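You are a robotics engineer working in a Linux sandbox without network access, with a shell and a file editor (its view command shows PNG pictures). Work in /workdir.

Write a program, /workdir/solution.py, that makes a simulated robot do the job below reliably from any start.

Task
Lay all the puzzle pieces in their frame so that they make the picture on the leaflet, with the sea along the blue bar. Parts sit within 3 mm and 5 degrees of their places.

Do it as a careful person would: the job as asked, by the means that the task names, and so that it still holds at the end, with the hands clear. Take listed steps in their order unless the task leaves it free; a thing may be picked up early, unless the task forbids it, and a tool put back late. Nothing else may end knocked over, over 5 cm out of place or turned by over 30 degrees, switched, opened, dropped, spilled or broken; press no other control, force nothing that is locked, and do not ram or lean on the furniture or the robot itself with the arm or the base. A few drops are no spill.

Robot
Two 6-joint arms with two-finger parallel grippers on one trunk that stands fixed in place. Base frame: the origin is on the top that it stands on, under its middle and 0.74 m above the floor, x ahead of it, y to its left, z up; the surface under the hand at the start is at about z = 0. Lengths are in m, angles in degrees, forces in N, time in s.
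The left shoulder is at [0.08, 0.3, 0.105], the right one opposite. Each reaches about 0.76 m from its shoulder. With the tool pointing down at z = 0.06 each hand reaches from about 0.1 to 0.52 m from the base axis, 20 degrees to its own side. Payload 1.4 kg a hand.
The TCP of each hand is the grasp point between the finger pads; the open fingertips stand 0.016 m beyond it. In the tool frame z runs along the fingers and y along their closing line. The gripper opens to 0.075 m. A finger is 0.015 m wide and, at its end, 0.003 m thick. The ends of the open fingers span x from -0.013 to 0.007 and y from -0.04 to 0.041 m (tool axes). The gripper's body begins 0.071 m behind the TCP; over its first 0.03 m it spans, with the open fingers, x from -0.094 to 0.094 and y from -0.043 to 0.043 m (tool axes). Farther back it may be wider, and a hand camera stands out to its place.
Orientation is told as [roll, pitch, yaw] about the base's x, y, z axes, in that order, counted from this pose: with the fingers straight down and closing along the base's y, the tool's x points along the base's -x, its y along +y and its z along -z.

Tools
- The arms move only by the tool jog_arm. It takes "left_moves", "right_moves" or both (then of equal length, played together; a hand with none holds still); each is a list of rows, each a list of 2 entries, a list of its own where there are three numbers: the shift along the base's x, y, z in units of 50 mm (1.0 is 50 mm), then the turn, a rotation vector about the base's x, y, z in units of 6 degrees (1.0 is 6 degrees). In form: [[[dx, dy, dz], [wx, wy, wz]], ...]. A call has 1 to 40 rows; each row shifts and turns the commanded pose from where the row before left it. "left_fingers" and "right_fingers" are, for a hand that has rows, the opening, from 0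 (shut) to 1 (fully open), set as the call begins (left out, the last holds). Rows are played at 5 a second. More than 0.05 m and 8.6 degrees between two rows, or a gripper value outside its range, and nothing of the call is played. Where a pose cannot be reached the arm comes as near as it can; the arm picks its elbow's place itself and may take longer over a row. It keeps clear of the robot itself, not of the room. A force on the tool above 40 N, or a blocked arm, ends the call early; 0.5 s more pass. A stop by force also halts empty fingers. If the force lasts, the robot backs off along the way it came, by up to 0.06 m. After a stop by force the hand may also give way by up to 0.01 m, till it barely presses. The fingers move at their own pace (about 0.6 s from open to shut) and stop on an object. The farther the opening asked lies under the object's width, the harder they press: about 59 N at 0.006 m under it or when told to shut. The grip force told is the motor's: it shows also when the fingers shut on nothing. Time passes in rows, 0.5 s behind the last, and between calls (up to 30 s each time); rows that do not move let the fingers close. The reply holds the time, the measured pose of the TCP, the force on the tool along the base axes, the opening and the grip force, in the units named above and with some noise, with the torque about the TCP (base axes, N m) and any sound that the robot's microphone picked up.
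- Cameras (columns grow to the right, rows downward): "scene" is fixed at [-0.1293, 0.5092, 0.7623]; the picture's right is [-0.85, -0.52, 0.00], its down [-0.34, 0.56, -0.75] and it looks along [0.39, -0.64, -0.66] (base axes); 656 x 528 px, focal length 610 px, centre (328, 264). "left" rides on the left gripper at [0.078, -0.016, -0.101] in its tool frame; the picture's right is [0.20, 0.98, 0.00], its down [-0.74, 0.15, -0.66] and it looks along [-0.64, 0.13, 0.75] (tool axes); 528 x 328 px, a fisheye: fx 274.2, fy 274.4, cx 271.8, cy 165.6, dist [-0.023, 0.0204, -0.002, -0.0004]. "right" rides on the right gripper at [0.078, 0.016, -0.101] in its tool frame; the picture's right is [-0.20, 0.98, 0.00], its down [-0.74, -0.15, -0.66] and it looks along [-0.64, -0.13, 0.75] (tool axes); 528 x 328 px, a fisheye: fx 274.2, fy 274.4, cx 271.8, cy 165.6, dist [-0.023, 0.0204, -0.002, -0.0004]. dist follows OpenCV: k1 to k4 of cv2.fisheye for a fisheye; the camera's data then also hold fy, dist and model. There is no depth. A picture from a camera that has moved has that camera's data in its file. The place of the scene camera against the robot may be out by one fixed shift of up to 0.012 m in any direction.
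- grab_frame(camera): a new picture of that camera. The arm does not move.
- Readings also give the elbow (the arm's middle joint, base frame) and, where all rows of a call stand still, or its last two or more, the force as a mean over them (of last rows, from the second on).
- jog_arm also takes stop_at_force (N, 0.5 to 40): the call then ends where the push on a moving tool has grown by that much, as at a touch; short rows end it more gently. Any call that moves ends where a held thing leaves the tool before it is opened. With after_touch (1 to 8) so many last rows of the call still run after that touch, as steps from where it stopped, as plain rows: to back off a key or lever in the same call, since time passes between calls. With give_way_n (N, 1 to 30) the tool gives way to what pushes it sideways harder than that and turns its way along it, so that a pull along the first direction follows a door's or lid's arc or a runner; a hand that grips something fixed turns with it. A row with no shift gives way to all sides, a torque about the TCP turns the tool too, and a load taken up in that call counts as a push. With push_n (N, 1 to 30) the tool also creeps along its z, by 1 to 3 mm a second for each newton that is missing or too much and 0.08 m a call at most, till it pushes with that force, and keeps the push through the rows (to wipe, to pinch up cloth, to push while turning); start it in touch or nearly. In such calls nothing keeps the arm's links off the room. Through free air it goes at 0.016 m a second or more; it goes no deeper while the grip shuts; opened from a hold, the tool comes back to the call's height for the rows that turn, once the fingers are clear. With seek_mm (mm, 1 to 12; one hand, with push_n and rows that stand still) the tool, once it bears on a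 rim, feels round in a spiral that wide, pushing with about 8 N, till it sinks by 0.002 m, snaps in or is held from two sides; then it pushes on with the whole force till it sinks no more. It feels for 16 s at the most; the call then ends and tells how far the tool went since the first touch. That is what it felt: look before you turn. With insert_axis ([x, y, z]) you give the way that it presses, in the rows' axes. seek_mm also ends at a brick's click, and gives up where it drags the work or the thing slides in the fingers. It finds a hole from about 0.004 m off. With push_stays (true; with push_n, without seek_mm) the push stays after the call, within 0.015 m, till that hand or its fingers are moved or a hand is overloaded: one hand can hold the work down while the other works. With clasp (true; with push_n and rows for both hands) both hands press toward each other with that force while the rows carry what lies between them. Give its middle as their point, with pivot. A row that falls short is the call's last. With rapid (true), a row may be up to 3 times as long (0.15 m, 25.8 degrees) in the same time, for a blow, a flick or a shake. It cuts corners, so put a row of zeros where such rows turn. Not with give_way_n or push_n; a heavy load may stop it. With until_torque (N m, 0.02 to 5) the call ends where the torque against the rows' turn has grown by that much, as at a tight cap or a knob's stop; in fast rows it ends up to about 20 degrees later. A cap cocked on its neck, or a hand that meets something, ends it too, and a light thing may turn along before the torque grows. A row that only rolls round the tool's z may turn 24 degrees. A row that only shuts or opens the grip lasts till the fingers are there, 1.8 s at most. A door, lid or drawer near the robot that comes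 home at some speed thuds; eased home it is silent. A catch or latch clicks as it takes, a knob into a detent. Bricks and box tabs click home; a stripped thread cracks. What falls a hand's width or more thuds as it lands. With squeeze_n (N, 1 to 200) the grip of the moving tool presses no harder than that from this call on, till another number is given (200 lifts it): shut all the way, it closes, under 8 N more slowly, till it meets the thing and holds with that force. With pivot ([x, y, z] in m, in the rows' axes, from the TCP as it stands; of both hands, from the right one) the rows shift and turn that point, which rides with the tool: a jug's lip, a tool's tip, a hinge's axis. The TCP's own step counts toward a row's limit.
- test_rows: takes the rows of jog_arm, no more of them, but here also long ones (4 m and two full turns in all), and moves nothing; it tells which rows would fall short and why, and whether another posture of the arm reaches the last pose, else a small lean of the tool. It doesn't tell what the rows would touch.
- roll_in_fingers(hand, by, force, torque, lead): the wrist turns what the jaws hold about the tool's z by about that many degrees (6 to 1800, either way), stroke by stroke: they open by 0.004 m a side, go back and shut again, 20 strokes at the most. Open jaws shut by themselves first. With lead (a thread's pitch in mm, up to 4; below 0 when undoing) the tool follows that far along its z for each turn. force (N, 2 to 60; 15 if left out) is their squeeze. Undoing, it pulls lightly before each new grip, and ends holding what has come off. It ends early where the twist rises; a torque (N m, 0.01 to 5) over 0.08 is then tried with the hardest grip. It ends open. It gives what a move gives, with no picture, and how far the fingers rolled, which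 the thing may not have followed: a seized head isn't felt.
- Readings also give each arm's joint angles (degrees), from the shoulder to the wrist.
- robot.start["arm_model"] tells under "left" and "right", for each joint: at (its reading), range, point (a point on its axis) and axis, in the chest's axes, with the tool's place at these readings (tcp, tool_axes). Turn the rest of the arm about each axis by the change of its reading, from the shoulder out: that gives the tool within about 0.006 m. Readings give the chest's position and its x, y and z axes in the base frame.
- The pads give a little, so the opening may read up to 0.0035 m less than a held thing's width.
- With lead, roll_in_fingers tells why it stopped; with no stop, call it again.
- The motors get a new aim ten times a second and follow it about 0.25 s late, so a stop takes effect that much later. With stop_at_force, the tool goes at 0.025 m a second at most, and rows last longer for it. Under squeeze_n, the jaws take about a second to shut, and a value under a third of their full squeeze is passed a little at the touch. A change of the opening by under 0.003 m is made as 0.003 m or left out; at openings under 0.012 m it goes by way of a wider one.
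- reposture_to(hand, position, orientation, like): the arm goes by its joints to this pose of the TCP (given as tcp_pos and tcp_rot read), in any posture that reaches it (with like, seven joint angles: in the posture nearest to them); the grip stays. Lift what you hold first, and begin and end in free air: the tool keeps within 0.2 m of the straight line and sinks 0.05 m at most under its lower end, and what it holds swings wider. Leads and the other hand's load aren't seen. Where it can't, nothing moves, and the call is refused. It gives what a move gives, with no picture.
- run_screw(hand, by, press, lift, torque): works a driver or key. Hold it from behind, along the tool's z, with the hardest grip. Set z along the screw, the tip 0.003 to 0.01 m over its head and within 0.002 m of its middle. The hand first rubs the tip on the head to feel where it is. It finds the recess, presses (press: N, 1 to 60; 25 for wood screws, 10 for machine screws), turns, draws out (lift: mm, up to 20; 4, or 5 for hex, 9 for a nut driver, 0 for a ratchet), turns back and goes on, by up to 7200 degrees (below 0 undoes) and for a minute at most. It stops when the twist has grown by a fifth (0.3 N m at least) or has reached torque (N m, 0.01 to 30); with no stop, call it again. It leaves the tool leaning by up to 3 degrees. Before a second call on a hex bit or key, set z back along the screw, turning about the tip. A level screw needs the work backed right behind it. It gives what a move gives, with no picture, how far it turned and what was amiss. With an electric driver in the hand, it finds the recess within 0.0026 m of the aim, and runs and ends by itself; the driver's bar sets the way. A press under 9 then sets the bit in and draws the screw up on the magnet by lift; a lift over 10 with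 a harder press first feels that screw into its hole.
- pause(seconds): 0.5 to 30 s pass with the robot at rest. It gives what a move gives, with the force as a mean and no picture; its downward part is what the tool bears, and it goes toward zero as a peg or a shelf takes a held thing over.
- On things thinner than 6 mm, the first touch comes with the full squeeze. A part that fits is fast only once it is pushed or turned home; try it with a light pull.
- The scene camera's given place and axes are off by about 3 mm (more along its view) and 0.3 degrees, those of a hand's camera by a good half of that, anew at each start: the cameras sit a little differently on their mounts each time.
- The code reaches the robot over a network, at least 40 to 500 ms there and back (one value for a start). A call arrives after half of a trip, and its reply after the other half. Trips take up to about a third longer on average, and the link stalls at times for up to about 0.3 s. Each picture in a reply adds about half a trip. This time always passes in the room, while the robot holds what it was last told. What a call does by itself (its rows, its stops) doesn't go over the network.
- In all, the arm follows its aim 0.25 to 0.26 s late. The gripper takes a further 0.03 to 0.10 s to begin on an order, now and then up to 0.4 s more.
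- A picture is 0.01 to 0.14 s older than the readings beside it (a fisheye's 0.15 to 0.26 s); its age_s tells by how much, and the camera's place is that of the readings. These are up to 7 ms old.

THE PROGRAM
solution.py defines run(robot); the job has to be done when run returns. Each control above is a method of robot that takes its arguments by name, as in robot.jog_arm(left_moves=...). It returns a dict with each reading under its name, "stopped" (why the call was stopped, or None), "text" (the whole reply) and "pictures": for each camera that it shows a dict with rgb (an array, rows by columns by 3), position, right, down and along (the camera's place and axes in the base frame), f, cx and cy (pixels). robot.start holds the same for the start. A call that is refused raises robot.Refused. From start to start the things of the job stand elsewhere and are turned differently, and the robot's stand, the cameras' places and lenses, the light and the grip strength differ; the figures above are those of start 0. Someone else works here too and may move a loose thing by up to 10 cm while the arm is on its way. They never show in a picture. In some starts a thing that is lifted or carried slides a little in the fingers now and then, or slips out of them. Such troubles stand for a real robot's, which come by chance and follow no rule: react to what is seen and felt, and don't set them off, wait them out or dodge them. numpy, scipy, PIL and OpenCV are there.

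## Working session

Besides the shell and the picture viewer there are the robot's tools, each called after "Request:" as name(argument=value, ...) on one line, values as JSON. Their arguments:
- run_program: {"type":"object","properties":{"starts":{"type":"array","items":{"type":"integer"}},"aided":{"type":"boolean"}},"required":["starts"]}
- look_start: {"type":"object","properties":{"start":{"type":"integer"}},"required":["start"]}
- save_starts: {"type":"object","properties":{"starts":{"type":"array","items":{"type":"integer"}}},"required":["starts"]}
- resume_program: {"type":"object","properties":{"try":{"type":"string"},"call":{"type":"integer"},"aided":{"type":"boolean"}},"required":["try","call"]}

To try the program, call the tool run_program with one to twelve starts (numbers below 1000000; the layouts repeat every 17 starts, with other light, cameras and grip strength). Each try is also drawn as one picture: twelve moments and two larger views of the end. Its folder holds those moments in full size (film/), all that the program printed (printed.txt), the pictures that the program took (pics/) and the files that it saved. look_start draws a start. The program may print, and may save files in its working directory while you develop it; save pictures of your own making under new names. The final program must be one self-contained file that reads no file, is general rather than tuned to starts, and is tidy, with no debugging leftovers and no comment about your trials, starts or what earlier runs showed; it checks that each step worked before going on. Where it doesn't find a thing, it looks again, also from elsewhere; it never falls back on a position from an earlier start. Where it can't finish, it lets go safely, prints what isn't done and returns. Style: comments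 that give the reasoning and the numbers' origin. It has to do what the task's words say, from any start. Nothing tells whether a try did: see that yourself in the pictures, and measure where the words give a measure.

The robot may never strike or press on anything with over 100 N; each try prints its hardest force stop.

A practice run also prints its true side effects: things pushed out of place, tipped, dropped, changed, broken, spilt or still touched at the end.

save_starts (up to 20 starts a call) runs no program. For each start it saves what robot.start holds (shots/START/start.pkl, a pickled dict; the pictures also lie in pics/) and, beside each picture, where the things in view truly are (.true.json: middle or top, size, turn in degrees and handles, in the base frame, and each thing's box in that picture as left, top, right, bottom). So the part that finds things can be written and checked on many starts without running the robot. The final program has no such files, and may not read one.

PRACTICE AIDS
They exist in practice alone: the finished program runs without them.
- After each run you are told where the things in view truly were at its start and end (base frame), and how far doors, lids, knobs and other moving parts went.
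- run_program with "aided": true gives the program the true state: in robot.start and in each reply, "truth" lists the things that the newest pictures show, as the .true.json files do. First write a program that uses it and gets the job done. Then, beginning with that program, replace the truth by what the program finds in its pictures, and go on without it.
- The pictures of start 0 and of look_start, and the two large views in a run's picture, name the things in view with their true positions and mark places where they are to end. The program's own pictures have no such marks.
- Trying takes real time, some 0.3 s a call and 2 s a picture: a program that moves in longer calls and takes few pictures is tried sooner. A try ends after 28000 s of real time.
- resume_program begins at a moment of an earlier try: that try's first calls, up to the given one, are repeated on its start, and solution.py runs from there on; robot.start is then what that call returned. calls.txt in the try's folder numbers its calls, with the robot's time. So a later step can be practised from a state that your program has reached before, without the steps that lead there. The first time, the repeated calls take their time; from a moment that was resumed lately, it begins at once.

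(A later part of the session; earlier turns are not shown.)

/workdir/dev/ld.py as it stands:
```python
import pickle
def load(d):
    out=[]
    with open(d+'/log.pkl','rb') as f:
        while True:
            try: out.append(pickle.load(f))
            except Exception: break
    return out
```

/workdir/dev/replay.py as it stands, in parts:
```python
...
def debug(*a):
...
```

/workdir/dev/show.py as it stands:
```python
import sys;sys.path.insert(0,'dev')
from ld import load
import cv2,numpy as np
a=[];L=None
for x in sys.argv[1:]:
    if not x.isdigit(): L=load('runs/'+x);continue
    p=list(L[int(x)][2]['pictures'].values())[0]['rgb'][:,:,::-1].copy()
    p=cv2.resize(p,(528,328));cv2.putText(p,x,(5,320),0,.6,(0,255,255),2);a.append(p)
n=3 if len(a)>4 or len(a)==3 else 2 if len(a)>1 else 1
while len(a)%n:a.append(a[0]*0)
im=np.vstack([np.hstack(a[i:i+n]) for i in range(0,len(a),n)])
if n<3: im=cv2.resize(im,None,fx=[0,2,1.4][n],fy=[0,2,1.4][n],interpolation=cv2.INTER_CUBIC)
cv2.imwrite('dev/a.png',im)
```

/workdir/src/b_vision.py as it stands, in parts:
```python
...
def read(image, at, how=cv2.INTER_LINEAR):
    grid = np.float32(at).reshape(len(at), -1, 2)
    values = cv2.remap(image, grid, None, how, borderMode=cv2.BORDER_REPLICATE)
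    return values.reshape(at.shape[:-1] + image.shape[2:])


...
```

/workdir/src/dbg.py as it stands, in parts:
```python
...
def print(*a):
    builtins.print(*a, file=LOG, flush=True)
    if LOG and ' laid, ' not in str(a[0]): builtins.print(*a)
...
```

View /workdir/dev/a.png

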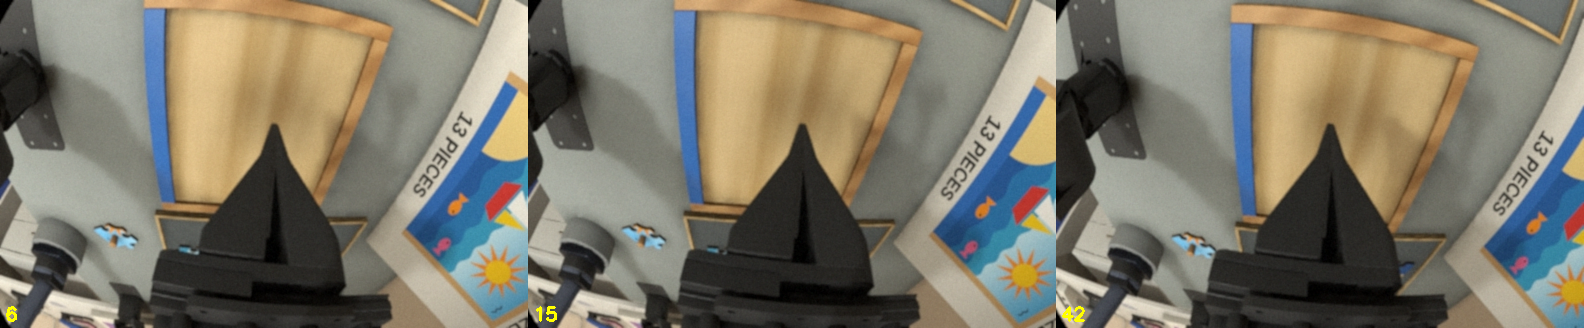

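```bash
cd /workdir && grep -n -B12 -A14 "did not shut" runs/013_start106/debug.txt | cut -c1-200; echo ======; grep -n -B14 -A14 "no place to take" runs/013_start102/debug.txt | cut -c1-200; echo ======;  grep -n -B10 -A14 "not where it was" runs/013_start118/debug.txt | cut -c1-200
```

```text
516-[372 712]   IN after 3 height 4.7 top 4.9 [-0.03 -0.17  4.68 -0.06 -0.35  0.12]
517-[374 716]   go r [ 332.92 -341.43   75.  ] err [ 1.82 -0.66  2.44 -0.11 -0.7  -0.1 ] dq [-0.08 -0.35 -0.27 -0.09 -0.02 -0.02] 
518-[375 716]   frame [ 274.71 -257.27   14.81] [-90.93   0.28   0.43   0.99   0.98] [0.14 0.16 0.2 ]
519-[375 716]   laid? 11 [-0.03 -0.32  0.18] [ 0.91  0.98  0.98 -0.79 -0.61]
520-piece 11 laid, 0.3 mm from its place
521-[378 725]   go r [349.52 126.68  75.  ] err [-2.16 -0.25 -3.13  0.    0.25  0.36] dq [ 0.13 -0.78  2.08 -1.25  0.24  0.22] 
522-[379 725]   look 12:0.93 off [-0.15 -0.37 -0.42 -1.53 -2.62 -0.02]
523-[380 725] PICK 12 right [352.97 125.98  13.55] q [ 64.93  53.24 -37.36 -17.31 -10.88 105.68] lean 14
524-[381 732]   go r [349.39 126.61  33.92] err [-1.78 -1.28 -0.13 -0.22 -0.    0.03] dq [ 0.15 -0.4   0.77 -0.15 -0.1  -0.12] X
525-[382 732]   knob miss [ 4.07 -0.77 -0.02] 1.0
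526-[383 737]   go r [352.02 125.14  34.79] err [ 0.02 -0.95 -2.21 -0.41  0.06  0.02] dq [-0.01  0.26  0.03  0.1  -0.13  0.03] X
527-[384 737]   knob miss [-0.46 -1.2  -2.37] 1.0
528:piece 12: the fingers did not shut on its knob
529-[387 742]   go r [353.22 123.24  75.  ] err [ 0.44  0.38 -0.13  0.16 -0.23  0.03] dq [ 0.01 -0.25  0.57 -0.57 -0.14  0.03] 
530-[390 745]   go r [348.78 126.29  75.  ] err [-2.68  0.54  1.68  0.21  0.22  0.25] dq [ 0.23 -0.45  0.32  0.03  0.28 -0.01] 
531-[391 745]   MOVED 12 [27.73 -7.5   1.    0.06 -0.04  0.  ]
532-[391 745]   look 12:1.00 off [-0.22 -0.37 -0.42 -1.53 -2.62 -0.03]
533-[394 748]   go r [378.15 118.5   75.05] err [ 3.68 -1.39 -0.21 -0.07 -0.32 -0.32] dq [-0.34  0.28 -0.36 -0.01 -0.31  0.05] 
534-[395 748]   look 12:1.00 off [-0.21 -0.37 -0.42 -1.53 -2.62 -0.03]
535-[396 748] PICK 12 right [381.76 116.55  13.48] q [ 61.49  54.52 -39.69 -17.1  -10.62 109.29] lean 14
536-[397 755]   go r [378.18 117.18  33.85] err [-1.3  -2.22 -2.4  -0.51  0.06  0.  ] dq [ 0.07 -0.25  1.   -0.27 -0.2  -0.05] X
537-[398 755]   knob miss [ 1.72 -2.9  -3.1 ] 1.0
538-[399 760]   go r [378.3  117.69  34.85] err [-1.3  -3.22 -3.28 -0.56  0.29  0.09] dq [-0.05 -0.44  1.49 -0.45 -0.    0.14] X
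539-[400 760]   knob miss [ 2.33 -2.79 -3.34] 1.0
540-[401 765]   go r [378.93 117.04  35.32] err [-0.25  0.25 -0.33  0.    0.1   0.2 ] dq [ 0.   -0.03  0.1  -0.07  0.1   0.2 ] X
541-[402 765]   knob miss [-0.46 -0.19 -0.28] 1.0
542-[404 768] LAY 12 right [ 303.95 -312.99   13.89] q [-22.19   4.02  36.3  -34.03  16.   -67.43]
======
134-[88 182]   try 21 height 11.5 top 12.8 miss 0.93 spare 0.92 room 0.98 tilt 0.5 [-1.84  2.   11.54  1.3   1.32 -0.05]
135-[89 186]   trim [ 0.    0.    0.   -0.13  0.    0.  ] dq [-0.03 -0.03  0.01  0.    0.    0.05]
136-[90 186]   grip 1 [ 0.01 -0.01  0.08 -0.14  0.39 -0.01] [-1.31 -0.11 20.11] 0.93 11.2
137-[90 186]   frame [ 274.43 -242.7    14.31] [-89.18   0.22   0.44   0.91   0.92] [0.12 0.36 0.3 ]
138-[90 186]   try 22 height 11.2 top 12.3 miss 0.23 spare 0.26 room 0.98 tilt 0.7 [-2.35  2.48 11.18  1.34  1.07 -0.04]
139-[91 189]   dip 2.8 dq [-0.13 -0.74 -0.05  0.14 -0.12  0.04] lead 1.0
140-[92 189]   grip 1 [-0.32 -0.04  0.   -0.47 -1.8   0.08] [-1.62 -0.15 20.12] 0.9 11.2
141-[92 189]   frame [ 274.43 -243.45   14.12] [-89.29   0.51   0.42   0.91   0.89] [0.12 0.36 0.25]
142-[92 189]   try 23 height 6.0 top 6.9 miss 0.50 spare -0.00 room 0.98 tilt 1.3 [-0.34  0.77  6.03 -0.26  1.29 -0.17]
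143-[93 191]   dip 0.78 dq [-0.02  0.17  0.02 -0.01 -0.24  0.03] lead 1.74
144-piece 1: it does not go into its hole
145-[95 197]   go r [ 339.84 -543.53   75.  ] err [-2.73 -3.67 -1.72  0.13  0.38  0.24] dq [-0.66  0.14  0.25 -0.21 -0.09  0.92] 
146-[96 198]   go r [ 339.84 -543.53   30.45] err [-4.52  0.39  1.24  0.39  1.39  0.07] dq [-0.15  0.22 -0.41  1.55 -0.33  0.21] 
147-[98 201]   go r [ 336.65 -544.37   75.  ] err [-0.86 -1.59  2.04 -0.14 -0.02 -0.07] dq [-0.23 -0.14 -0.24  0.25 -0.12  0.16] 
148:piece 1: there is no place to take it to
149-[100 204]   go r [ 335.28 -545.66   77.04] err [-0.1  -0.21 -0.41  0.14  0.02 -0.12] dq [-0.08  0.13 -0.12  0.09  0.11 -0.04] 
150-[103 207]   go r [ 333.91 -544.69   75.  ] err [ 0.5  -3.07  0.09 -0.18 -0.21  0.17] dq [-0.34  0.19 -0.28 -0.19 -0.03  0.51] 
151-[104 207]   look 1:1.00 3:0.99 5:0.96 off [ 0.17  0.57 -1.06 -0.73  0.67 -2.55]
152-[105 207] PICK 1 right [ 332.64 -546.18   10.4 ] q [-35.14  22.41   9.46 -30.65  -0.67  93.87] lean 0
153-[106 213]   go r [ 333.47 -544.93   31.4 ] err [ 0.41 -0.48 -2.05  0.08  0.35 -0.05] dq [ 0.04  0.57 -0.31  0.07 -0.13 -0.09] X
154-[107 213]   knob miss [-0.06  0.03 -1.87] 0.99
155-[109 216] LAY 1 right [ 218.7  -215.13   13.99] q [ 40.5  -12.22  47.48 -33.15  -0.56  62.66]
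156-[111 221]   go r [ 218.53 -213.66   75.  ] err [-3.71  0.46 -1.92  0.25  0.57 -0.18] dq [ 0.3  -0.23  0.55 -0.06  0.57 -0.48] 
157-[112 221]   grip 1 [-0.24  0.01  0.19  0.68  0.84 -0.49] [ 1.13 -0.17 19.31] 0.71 11.5
158-[112 221]   frame [ 274.35 -243.21   14.42] [-89.28   0.25   0.43   0.95   0.95] [0.15 0.37 0.22]
159-[112 221]   try 0 height 39.3 top 39.6 miss 18.08 spare -16.91 room 0.98 tilt 9.7 [-1.45 -3.34 39.3   0.39 -0.24  0.3 ]
160-[113 227]   go r [ 220.1  -213.3    44.93] err [-0.2   0.16 -1.11 -0.07  0.06  0.28] dq [ 0.12  0.13  0.18 -0.21 -0.02  0.16] X
161-[114 227]   grip 1 [-0.2  -0.19  0.16 -0.76 -1.28 -0.03] [ 0.93 -0.36 19.47] 0.87 11.5
162-[114 227]   frame [ 275.44 -241.99   14.2 ] [-89.3    0.03   0.41   0.96   0.96] [0.15 0.41 0.19]
--
251-[158 310]   try 21 height 11.0 top 12.7 miss 1.03 spare 0.93 room 0.98 tilt 0.6 [-1.79  1.66 11.    1.47  2.18 -0.16]
252-[159 314]   trim [ 0.    0.    0.   -0.14  0.    0.  ] dq [-0.12  0.08 -0.04 -0.25 -0.   -0.02]
253-[160 314]   grip 1 [ 0.18  0.13 -0.32 -0.37  0.55 -0.19] [-0.62 -0.14 18.45] 0.96 11.5
254-[160 314]   frame [ 275.12 -243.31   13.71] [-89.37   0.19   0.43   0.94   0.94] [0.14 0.37 0.28]
255-[160 314]   try 22 height 11.1 top 12.7 miss 0.26 spare 0.06 room 0.98 tilt 0.3 [-2.53  2.55 11.12  1.4   1.89  0.01]
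256-[161 316]   dip 2.93 dq [ 0.21 -0.91 -0.34  0.31 -0.07 -0.03] lead 1.0
257-[162 316]   grip 1 [-0.26 -0.    0.35 -0.63 -0.95 -0.05] [-0.87 -0.14 18.8 ] 0.94 11.5
258-[162 316]   frame [ 274.67 -242.71   13.4 ] [-89.15   0.06   0.42   0.9    0.9 ] [0.15 0.38 0.28]
259-[162 316]   try 23 height 7.0 top 7.8 miss 0.83 spare -0.41 room 0.98 tilt 1.4 [-1.2   1.45  7.01 -0.53  1.19 -0.09]
260-[163 319]   dip 1.12 dq [ 0.02  0.02 -0.67  0.64 -0.21 -0.02] lead 1.91
261-piece 1: it does not go into its hole
262-[165 324]   go r [ 334.22 -543.64   75.  ] err [-2.34 -1.07 -2.93  0.25  0.81  0.12] dq [-0.25  0.47  0.1   0.18 -0.18  0.38] 
263-[166 326]   go r [ 334.22 -543.64   28.89] err [-5.3   2.71  0.07  0.55  1.31  0.39] dq [ 0.04 -0.17  0.33  1.18 -0.17  0.36] 
264-[168 329]   go r [ 329.73 -541.81   75.  ] err [ 0.33 -0.14  1.67 -0.09  0.05  0.1 ] dq [ 0.05 -0.02 -0.33  0.34 -0.1   0.05] 
265:piece 1: there is no place to take it to
266-[170 332]   go r [ 329.35 -541.36   76.78] err [-0.    0.2  -0.41  0.05  0.08 -0.02] dq [ 0.03  0.09 -0.03  0.05  0.   -0.05] 
267-[173 339]   go r [214.37  47.91  75.  ] err [-2.79  0.18 -2.18  0.2   0.36 -0.21] dq [ 0.2  -0.24  0.91 -0.66  0.41 -0.42] 
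268-[174 339]   look 12:1.00 2:0.98 11:0.88 7:0.88 off [ 0.26  0.8  -1.24 -0.74  0.68 -2.76]
269-[175 339] PICK 2 right [211.71  49.59  12.81] q [ 59.44  24.43   5.82 -29.06  -0.68 -91.6 ] lean 0
270-[176 346]   go r [212.94  48.74  33.81] err [ 0.14  1.06 -0.62 -0.11  0.08  0.04] dq [ 0.06  0.37 -0.39  0.16  0.02 -0.02] X
271-[177 346]   knob miss [ 0.86 -0.72 -0.79] 0.93
272-[179 349] LAY 2 right [ 219.67 -270.38   13.99] q [ 20.51 -14.7   48.94 -33.44  -0.42  42.71]
273-[181 356]   go r [ 220.78 -268.38   75.  ] err [-2.17 -0.93 -1.12 -0.66  0.31 -0.24] dq [ 0.36  0.06  0.34  0.12 -0.5  -0.6 ] 
274-[182 356]   grip 2 [-0.42 -0.32  0.65 -0.22  0.33 -0.01] [ 2.03 -0.31 20.86] 0.95 11.5
275-[182 356]   frame [ 274.37 -244.09   14.19] [-89.06   0.79   0.63   0.92   0.93] [0.08 0.12 0.15]
276-[182 356]   try 0 height 38.3 top 38.9 miss 18.73 spare -16.49 room 1.34 tilt 11.3 [-1.93 -1.42 38.29  0.03 -1.17 -0.58]
277-[183 361]   go r [ 220.97 -270.8    46.55] err [-1.    0.2  -1.68 -0.03  0.3  -0.06] dq [ 0.09  0.22  0.27 -0.2   0.06 -0.16] X
278-[184 361]   grip 2 [ 0.38  0.15 -0.53  0.26  0.15 -0.  ] [ 2.41 -0.16 20.33] 0.92 11.5
279-[184 361]   frame [ 274.9  -244.99   14.14] [-89.16   0.45   0.6    0.93   0.94] [0.08 0.11 0.13]
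======
1-[0 0] mount left [-1.88 -0.6  -0.28  0.12  0.   -0.08] {'hand': np.float64(0.815068493150685)}
2-[0 0] mount right [-2.48 -1.5   2.42 -0.07 -0.    0.07] {'hand': np.float64(0.8356164383561644)}
3-[2 12]   go l [200. 520. 120.] err [-2.1   1.2  -2.6  -0.04  0.5  -0.33] dq [ 0.19  0.27  0.34 -0.31  0.4  -0.52] 
4-[5 18]   go r [ 302.34 -153.76  120.  ] err [ 1.86  4.86 -1.2   1.07  0.07  0.38] dq [ 0.17  0.54 -0.11 -0.77  1.02  0.2 ] 
5-[6 18]   frame [ 319.69 -183.52   15.02] [-91.96   4.73   0.61   1.     1.  ] [0.14 0.16 0.12]
6-[9 29]   go r [293.21 178.18  75.  ] err [-0.5   1.07 -5.23 -0.21  0.27  0.25] dq [ 0.02  0.42  0.3  -0.54  0.24  0.23] 
7-[10 29]   look 12:1.00 8:1.00 7:1.00 11:0.97 off [ 0.01  0.06  0.16  3.92 -2.5   2.29]
8-[10 29]   spot 0 [-21.56   9.52  11.     5.43   0.56  -1.91] [ 0.94  0.38  5.46 21.1 ]
9:piece 0: it is not where it was
10-[12 43]   go r [292.75 180.11  75.  ] err [ 0.1   0.   -2.69 -0.28  0.2   0.06] dq [-0.05  0.34 -0.11  0.05  0.14  0.11] 
11-[15 46]   go r [344.08  88.63  79.48] err [ 4.56 -4.25  1.52 -0.09 -0.27 -0.96] dq [-0.63 -0.23  0.12  0.05 -0.28 -0.33] 
12-[16 46]   look 7:1.00 11:0.97 8:1.00 off [ 0.08  0.14  0.14  4.09 -2.76  1.55]
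13-[17 46] PICK 8 right [344.73  85.88  18.7 ] q [ 58.92  49.52 -36.98 -16.91   2.76  93.44] lean 0
14-[18 54]   go r [343.39  86.54  39.7 ] err [-0.84 -0.56 -2.41 -0.33  0.07  0.06] dq [ 0.09  0.13  0.33 -0.14 -0.11 -0.03] X
15-[19 54]   knob miss [ 0.77 -0.23 -1.56] 0.97
16-[21 56] LAY 8 right [ 357.92 -120.51   13.99] q [ 34.89  27.8    0.49 -32.13   3.65  33.49]
17-[23 62]   go r [ 358.83 -118.43   75.  ] err [ 0.24 -2.15 -3.19 -0.19  0.36 -0.53] dq [-0.36  0.29  0.36 -0.25  0.05 -0.18] 
18-[24 62]   grip 8 [-0.17 -0.32  0.14 -0.46 -0.25 -0.2 ] [ 2.11 -0.55 19.58] 1.0 11.4
19-[24 62]   frame [ 302.65 -206.94   16.84] [-90.73   0.43   0.29   0.97   0.97] [0.45 0.23 0.57]
20-[24 62]   try 0 height 34.9 top 35.5 miss 7.35 spare -5.75 room 1.28 tilt 4.8 [-0.98 -1.09 34.92 -1.13  0.15 -0.05]
21-[25 67]   go r [ 365.14 -120.37   45.78] err [-1.48 -0.91 -1.46 -0.19  0.45 -0.12] dq [-0.04  0.15  0.17  0.15  0.1  -0.08] X
22-[26 67]   grip 8 [0.04 0.01 0.01 0.13 0.2  0.04] [ 2.15 -0.54 19.59] 1.0 11.4
23-[26 67]   frame [ 305.52 -206.4    14.35] [-91.24   0.33   0.34   0.97   0.97] [0.39 0.18 0.39]
```

```bash
cd /workdir && sed -n 40,135p runs/013_start102/debug.txt | grep -v "frame \[\|grip " | cut -c1-170; python - <<'E'
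import sys;sys.path.insert(0,'dev')
from ld import load
L=load('runs/013_start106')
for i in (383,385,386,387): print(i,L[i][0],L[i][2]['text'][:700].replace('\n',' | '))
E
python dev/show.py 013_start106 382 384 391 402
```

```text
[39 81]   knob miss [-0.43 -1.64 -0.52] 0.95
[41 83] LAY 1 right [ 218.18 -215.98   13.99] q [ 38.96 -11.57  46.46 -33.5   -0.34  53.97]
[43 89]   go r [ 218.19 -214.91   75.  ] err [-4.91  0.25 -0.2   0.16  0.8  -0.34] dq [ 0.37 -0.3   0.24  0.57  0.64 -0.7 ] 
[44 89]   try 0 height 40.2 top 41.0 miss 19.42 spare -17.95 room 0.98 tilt 10.5 [-1.54 -4.15 40.25 -1.01  0.54 -0.44]
[45 94]   go r [ 218.86 -214.54   45.7 ] err [-0.98 -0.3   0.17 -0.09  0.11  0.04] dq [ 0.11 -0.1   0.04  0.2   0.   -0.07] X
[46 94]   try 1 height 13.0 top 13.9 miss 3.24 spare -1.32 room 0.98 tilt 0.9 [-1.24  0.63 12.99  0.99  1.01  0.01]
[47 99]   trim [ 0.    0.    0.   -0.64 -0.22  0.  ] dq [ 0.04 -0.01 -0.02  0.06  0.02  0.06]
[48 99]   try 2 height 12.4 top 13.6 miss 1.62 spare 0.19 room 0.98 tilt 0.9 [-0.87  2.45 12.37  2.16  0.43  0.  ]
[49 104]   trim [ 0.    0.    0.   -0.24  0.25  0.  ] dq [ 0.04 -0.05  0.04 -0.06  0.02 -0.04]
[50 104]   try 3 height 12.1 top 13.7 miss 0.67 spare -0.17 room 0.98 tilt 0.8 [-2.92  2.93 12.13  2.22  1.04 -0.01]
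[51 108]   trim [ 0.    0.    0.    0.11 -0.15  0.  ] dq [ 0.01 -0.06  0.04 -0.2  -0.05 -0.  ]
[52 108]   try 4 height 12.2 top 13.8 miss 0.78 spare -0.41 room 0.98 tilt 0.8 [-2.58  3.66 12.2   2.43  0.9  -0.05]
[53 112]   trim [0.  0.  0.  0.2 0.  0. ] dq [-0.04  0.02  0.02 -0.1  -0.02  0.04]
[54 112]   try 5 height 12.0 top 13.5 miss 0.37 spare 0.04 room 0.98 tilt 0.9 [-2.15  3.22 12.03  2.28  0.72 -0.04]
[55 117]   trim [0.   0.   0.   0.09 0.09 0.  ] dq [ 0.01  0.02 -0.05  0.16 -0.06 -0.01]
[56 117]   try 6 height 12.3 top 13.7 miss 0.94 spare 0.91 room 0.98 tilt 1.0 [-1.68  2.45 12.34  2.22  0.58 -0.05]
[57 121]   trim [ 0.    0.    0.   -0.14  0.    0.  ] dq [-0.14  0.01 -0.03 -0.11  0.04  0.04]
[58 121]   try 7 height 12.2 top 13.8 miss 0.72 spare -0.35 room 0.98 tilt 0.8 [-2.46  3.6  12.21  2.35  0.9  -0.07]
[59 126]   trim [0.   0.   0.   0.18 0.1  0.  ] dq [ 0.21  0.02  0.03 -0.07  0.02 -0.11]
[60 126]   try 8 height 12.1 top 13.6 miss 0.55 spare 0.54 room 0.98 tilt 0.8 [-2.41  2.45 12.13  2.18  1.   -0.02]
[61 128]   dip 3.14 dq [-0.08 -0.91 -0.09  0.05 -0.12  0.07] lead 1.0
[62 128]   try 9 height 7.6 top 9.5 miss 1.50 spare -0.96 room 0.98 tilt 2.4 [-2.03  1.26  7.55 -0.66  2.79 -0.56]
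[62 128]   BLOCKED
[63 133]   go r [ 219.37 -213.23   43.47] err [-0.37 -0.65 -0.04  0.09  0.02  0.01] dq [-0.13 -0.22  0.16  0.01  0.08  0.14] X
[64 133]   try 10 height 9.9 top 11.9 miss 1.38 spare 0.79 room 0.98 tilt 1.4 [-0.81  1.16  9.91  2.26  1.81  0.19]
[65 137]   trim [ 0.    0.    0.   -0.27 -0.   -0.  ] dq [ 0.2   0.01  0.01 -0.1  -0.03  0.01]
[66 137]   try 11 height 9.8 top 11.9 miss 0.50 spare -0.09 room 0.98 tilt 1.3 [-1.8   2.33  9.8   2.52  1.89  0.25]
[67 142]   trim [ 0.    0.    0.    0.06 -0.   -0.  ] dq [ 0.   -0.03  0.02  0.09 -0.02 -0.01]
[68 142]   try 12 height 9.7 top 11.7 miss 0.72 spare 0.77 room 0.98 tilt 1.5 [-1.1   1.67  9.66  2.41  1.83  0.26]
[69 144]   dip 2.48 dq [-0.04 -1.    0.06  0.01 -0.2  -0.01] lead 1.0
[70 144]   try 13 height 6.6 top 10.4 miss 0.80 spare -0.49 room 0.98 tilt 4.9 [-0.68  1.08  6.56  0.6   5.32 -0.6 ]
[70 144]   BLOCKED
[71 146]   dip -2.01 dq [-0.18 -0.38  0.01 -0.12 -0.04  0.07] lead 1.01
[72 151]   go r [ 219.3  -211.69   43.6 ] err [-1.42 -0.45 -0.86  0.05  0.06 -0.13] dq [ 0.11 -0.2   0.36 -0.12  0.08 -0.24] X
[73 151]   try 14 height 9.3 top 11.1 miss 1.26 spare -0.02 room 0.98 tilt 1.1 [-2.01  0.78  9.26  1.65  2.27 -0.3 ]
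[74 155]   trim [ 0.    0.    0.   -0.07 -0.25  0.31] dq [-0.07 -0.07  0.03 -0.01  0.17 -0.03]
[75 155]   try 15 height 9.5 top 11.5 miss 0.74 spare 0.59 room 0.98 tilt 1.4 [-1.54  1.24  9.5   2.37  1.92 -0.17]
[76 157]   dip 2.48 dq [ 0.06 -0.69 -0.12  0.15 -0.3  -0.05] lead 0.99
[77 157]   try 16 height 6.7 top 10.7 miss 1.57 spare -1.01 room 0.98 tilt 5.1 [-1.1   0.82  6.66  0.26  5.65 -1.66]
[77 157]   BLOCKED
[78 159]   dip -2.02 dq [ 0.01 -0.13  0.1  -0.14 -0.02  0.03] lead 1.01
[79 164]   go r [ 218.53 -211.35   42.97] err [-1.23 -0.41 -0.3  -0.1   0.15  0.13] dq [ 0.17 -0.09  0.18  0.09  0.04 -0.04] X
[80 164]   try 17 height 7.7 top 10.1 miss 1.39 spare -0.73 room 0.98 tilt 2.5 [-2.07  0.39  7.7   2.66  2.27  0.36]
[81 169]   go r [ 219.74 -211.1    45.96] err [-1.03 -0.8   0.    0.07 -0.16 -0.11] dq [ 0.08 -0.4   0.34 -0.06 -0.05 -0.21] X
[82 169]   try 18 height 11.5 top 12.6 miss 1.69 spare 0.30 room 0.98 tilt 0.5 [-1.14  1.87 11.45  1.43  0.93 -0.27]
[83 173]   trim [ 0.    0.    0.   -0.2   0.24  0.35] dq [-0.13  0.01 -0.   -0.04 -0.03 -0.18]
[84 173]   try 19 height 11.1 top 12.6 miss 1.01 spare 0.74 room 0.98 tilt 0.3 [-1.92  1.78 11.14  1.71  1.34 -0.43]
[85 178]   trim [ 0.    0.    0.   -0.06  0.    0.48] dq [ 0.17 -0.06  0.06 -0.13 -0.02 -0.23]
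[86 178]   try 20 height 10.8 top 12.2 miss 0.69 spare -0.33 room 0.98 tilt 0.3 [-2.66  2.72 10.82  1.45  1.5   0.03]
[87 182]   trim [0.   0.   0.   0.17 0.   0.  ] dq [ 0.07  0.08 -0.07  0.1  -0.02 -0.02]
[88 182]   try 21 height 11.5 top 12.8 miss 0.93 spare 0.92 room 0.98 tilt 0.5 [-1.84  2.   11.54  1.3   1.32 -0.05]
[89 186]   trim [ 0.    0.    0.   -0.13  0.    0.  ] dq [-0.03 -0.03  0.01  0.    0.    0.05]
383 jog_arm clock: 736.7 | left_tcp_pos: [0.1973, 0.5221, 0.1179] | left_tcp_rot: [0.6, 0.2, 57.0] | left_ft_force: [3.4, 3.3, 2.1] | left_ft_torque: [-0.09, 0.01, 0.04] | left_gripper_width: 0.0749 | left_grip_force: 0.1 | left_joint angles: [-57.8, 7.4, 0.0, 98.4, 74.5, 90.6, -0.8] | left_elbow: [0.089, 0.3461, 0.3671] | right_tcp_pos: [0.3407, 0.1209, 0.0234] | right_tcp_rot: [2.2, 10.9, 170.8] | right_ft_force: [2.3, 3.5, 0.7] | right_ft_torque: [-0.02, -0.04, 0.02] | right_gripper_width: 0.0382 | right_grip_force: 0.2 | right_joint angles: [64.6, 53.7, 0.0, 52.1, 73.2, 101.1, -106.0] | right_elbow: [0.1602, -0.0901, 0.261] | right joints allow a turn about the tool's z of: [40.0, -10.0] | chest position: [0.0, 0.0001, 0.1052] | chest a
385 jog_arm clock: 738.8 | left_tcp_pos: [0.1973, 0.5222, 0.1179] | left_tcp_rot: [0.6, 0.2, 57.0] | left_ft_force: [3.7, 4.4, 2.2] | left_mean force: [3.39, 3.81, 1.98] | left_ft_torque: [-0.1, 0.01, 0.06] | left_gripper_width: 0.0749 | left_grip_force: 0.1 | left_joint angles: [-57.8, 7.4, 0.0, 98.4, 74.5, 90.6, -0.8] | left_elbow: [0.089, 0.3461, 0.3671] | right_tcp_pos: [0.3416, 0.1201, 0.0264] | right_tcp_rot: [2.2, 11.3, 170.8] | right_ft_force: [1.8, 1.2, 0.3] | right_mean force: [0.62, 1.12, 0.07] | right_ft_torque: [-0.06, -0.04, -0.02] | right_gripper_width: 0.0 | right_grip_force: 40.2 | right_joint angles: [64.6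, 53.4, 0.0, 52.1, 73.5, 101.5, -106.0] | right_elbow: [0.1588, -0.09, 0.2621] | right joints allow a turn about the to
386 jog_arm clock: 740.7 | left_tcp_pos: [0.1973, 0.5222, 0.1179] | left_tcp_rot: [0.6, 0.2, 57.0] | left_ft_force: [3.2, 3.9, 1.4] | left_mean force: [3.38, 3.84, 1.79] | left_ft_torque: [-0.11, 0.01, 0.05] | left_gripper_width: 0.0749 | left_grip_force: 0.1 | left_joint angles: [-57.8, 7.4, 0.0, 98.4, 74.5, 90.6, -0.8] | left_elbow: [0.089, 0.3461, 0.3671] | right_tcp_pos: [0.3418, 0.1201, 0.0265] | right_tcp_rot: [2.2, 11.3, 170.8] | right_ft_force: [1.3, 5.2, 1.0] | right_mean force: [2.04, 4.95, 0.95] | right_ft_torque: [-0.06, -0.04, -0.02] | right_gripper_width: 0.0382 | right_grip_force: 0.1 | right_joint angles: [64.6, 53.4, 0.0, 52.1, 73.5, 101.4, -106.0] | right_elbow: [0.1588, -0.09, 0.2621] | right joints allow a turn about the
387 jog_arm clock: 742.1 | left_tcp_pos: [0.1973, 0.5222, 0.1179] | left_tcp_rot: [0.6, 0.2, 57.0] | left_ft_force: [3.6, 3.5, 1.7] | left_ft_torque: [-0.08, 0.01, 0.04] | left_gripper_width: 0.0749 | left_grip_force: 0.1 | left_joint angles: [-57.8, 7.4, 0.0, 98.4, 74.5, 90.6, -0.8] | left_elbow: [0.089, 0.3461, 0.3671] | right_tcp_pos: [0.3425, 0.121, 0.0656] | right_tcp_rot: [2.0, 11.5, 170.8] | right_ft_force: [-4.9, -9.9, -1.3] | right_ft_torque: [0.09, -0.02, 0.02] | right_gripper_width: 0.0382 | right_grip_force: 0.0 | right_joint angles: [64.6, 54.4, 0.0, 41.5, 82.9, 101.6, -106.1] | right_elbow: [0.161, -0.088, 0.2588] | right joints allow a turn about the tool's z of: [10.0, -10.0] | chest position: [0.0, 0.0001, 0.1052] | chest a
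```

View /workdir/dev/a.png

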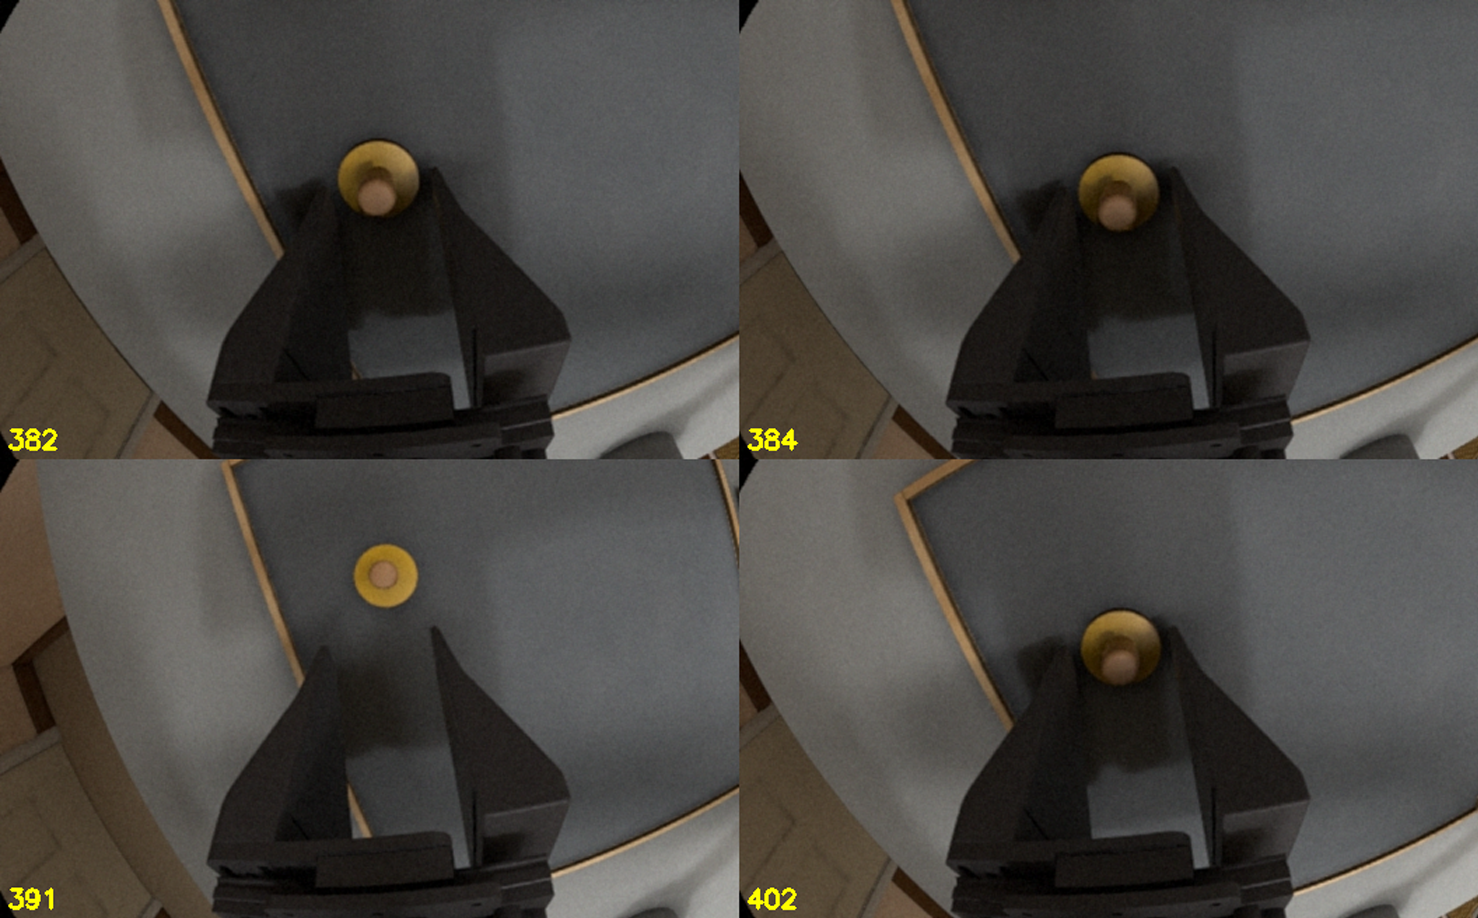

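```bash
cd /workdir && cat dev/ov.py; python dev/ov.py 013_start102 62 70 77 92; python - <<'E'
import re,glob,numpy as np
z=[];first=[]
for f in glob.glob('/workdir/runs/01[13]_*/debug.txt'):
    L=open(f).read().split('\n');k=None;cur=[]
    for l in L:
        if 'PICK' in l:
            k=int(l.split('PICK')[1].split()[0]);cur=[]
        if 'knob miss' in l:
            m=np.array(l.split('[')[2].split(']')[0].split(),float);cur.append(m)
            if len(cur)==1:first.append(m)
        if '  grip' in l and cur:
            g=np.array(l.split('[')[3].split(']')[0].split(),float);z.append([k,*cur[-1],*g,len(cur)]);cur=[]
z=np.array(z);np.set_printoptions(precision=2,suppress=True)
print(np.mean(first,0),np.std(first,0))
for s in (z[:,0]==12,z[:,0]!=12): print(s.sum(),z[s].mean(0),z[s].std(0),z[s].min(0),z[s].max(0))
print(z[z[:,0]==12])
E
```

```text
import sys,pickle,numpy as np,cv2
sys.path.insert(0,'/workdir'); import solution as S
ims=[];Z=2.5
for s,n in zip(sys.argv[1::2],sys.argv[2::2]):
    x=[x for x in pickle.load(open(f'runs/{s}/lay.pkl','rb')) if x['n']==int(n)][0]
    v=S.View(x['pic'],x['cam'])
    im=cv2.resize(x['pic']['rgb'][:260,:,::-1],None,fx=Z,fy=Z,interpolation=cv2.INTER_CUBIC)
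    im=cv2.convertScaleAbs(im,alpha=1.3)
    for k,m,c in [(13,np.eye(4),(0,0,255))]+[(k,m,(0,255,0)) for k,m in x['laid'].items()]+[(x['k'],x['piece'],(255,0,255))]:
        E=S.EDGES[k]
        for p in v.pixels(S.moved(m,E.points[E.walls]))[::2]: cv2.circle(im,tuple(np.int32(((p+.5)*Z-.5)*8)),7,c,-1,cv2.LINE_AA,3)
    ims.append(im)
cv2.imwrite('dev/a.png',np.vstack(ims))
[ 0.2  -0.13 -0.73] [1.55 1.86 1.35]
28 [12.   -0.06  0.19 -0.79  1.13  0.04 20.2   1.32] [0.   1.01 1.21 0.79 1.51 0.45 0.91 0.54] [12.   -2.25 -2.38 -2.15 -2.71 -0.87 18.62  1.  ] [12.    2.08  2.52  0.89  4.28  0.75 22.14  3.  ]
163 [ 5.23  0.03 -0.07 -0.42  0.96 -0.03 20.68  1.28] [3.46 1.11 1.35 1.05 1.8  0.32 1.1  0.5 ] [ 0.   -2.59 -3.73 -2.35 -5.61 -0.61 17.81  1.  ] [11.    2.5   3.71  2.07  6.51  0.58 23.17  3.  ]
[[12.    2.08 -0.86  0.3   2.87 -0.44 22.04  2.  ]
 [12.    0.64 -1.52  0.41  2.99 -0.49 20.11  1.  ]
 [12.    1.19 -0.99 -0.73  2.64  0.33 20.18  1.  ]
 [12.    0.49  0.39 -0.2   1.7  -0.48 21.07  1.  ]
 [12.   -1.    2.06 -0.9   0.05  0.38 20.47  1.  ]
 [12.   -1.13  1.5  -1.19  0.4   0.25 20.76  1.  ]
 [12.   -2.25  1.28 -2.15 -1.23  0.45 19.58  2.  ]
 [12.   -1.29  0.43  0.    0.67  0.42 20.94  2.  ]
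 [12.    1.95 -2.38 -1.69  4.28  0.36 19.47  1.  ]
 [12.    0.7  -0.07  0.41  2.03  0.44 21.45  1.  ]
 [12.    0.06  1.77  0.89  1.41 -0.51 22.14  1.  ]
 [12.   -0.46 -0.19 -0.28 -1.8  -0.53 20.13  3.  ]
 [12.    0.52 -1.56  0.04  2.28 -0.87 20.56  1.  ]
 [12.   -0.16 -0.56 -1.66  0.93  0.19 19.77  2.  ]
 [12.    1.38  2.52 -1.06  2.63 -0.45 20.5   1.  ]
 [12.    0.16  0.63 -1.71  2.02 -0.51 18.74  1.  ]
 [12.   -0.28  0.82 -1.05  1.27 -0.48 20.14  1.  ]
 [12.    0.73  0.51 -1.6  -0.55  0.06 19.54  1.  ]
 [12.   -0.13  0.37 -0.81  1.53  0.28 19.68  1.  ]
 [12.    0.21  0.38 -0.35  2.15  0.4  20.43  1.  ]
 [12.   -0.73 -2.01 -1.57  0.31  0.08 18.83  1.  ]
 [12.   -1.43  0.96  0.03 -2.71  0.35 20.3   2.  ]
 [12.   -0.78  1.42 -1.11  0.56  0.75 20.61  1.  ]
 [12.   -0.71 -1.24 -1.61  1.12  0.45 18.62  1.  ]
 [12.   -0.55 -0.09 -0.49  0.32  0.26 21.2   2.  ]
 [12.   -0.88  0.58 -1.42  0.14 -0.53 20.34  1.  ]
 [12.   -0.75  1.17 -1.    1.06  0.44 19.12  2.  ]
 [12.    0.64 -0.03 -1.66  2.48  0.46 18.92  1.  ]]Traceback (most recent call last):
  File "/workdir/dev/ov.py", line 5, in <module>
    x=[x for x in pickle.load(open(f'runs/{s}/lay.pkl','rb')) if x['n']==int(n)][0]
                              ~~~~^^^^^^^^^^^^^^^^^^^^^^^^^^
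FileNotFoundError: [Errno 2] No such file or directory: 'runs/70/lay.pkl'
```

View /workdir/dev/a.png

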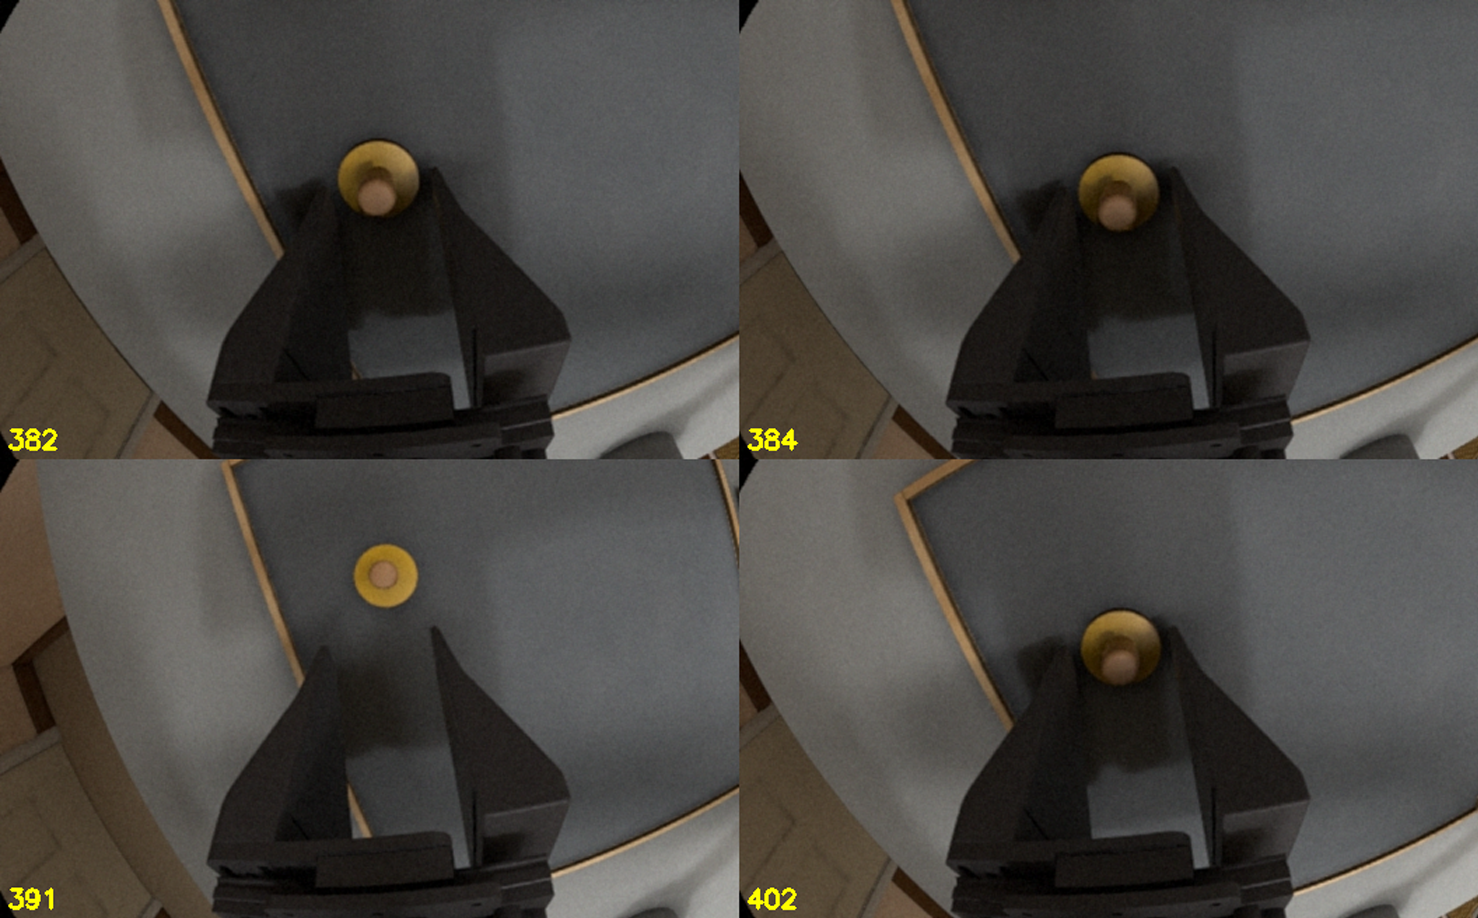

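```bash
cd /workdir && python dev/ov.py 013_start102 62 013_start102 70
```

```text
(no output)
```

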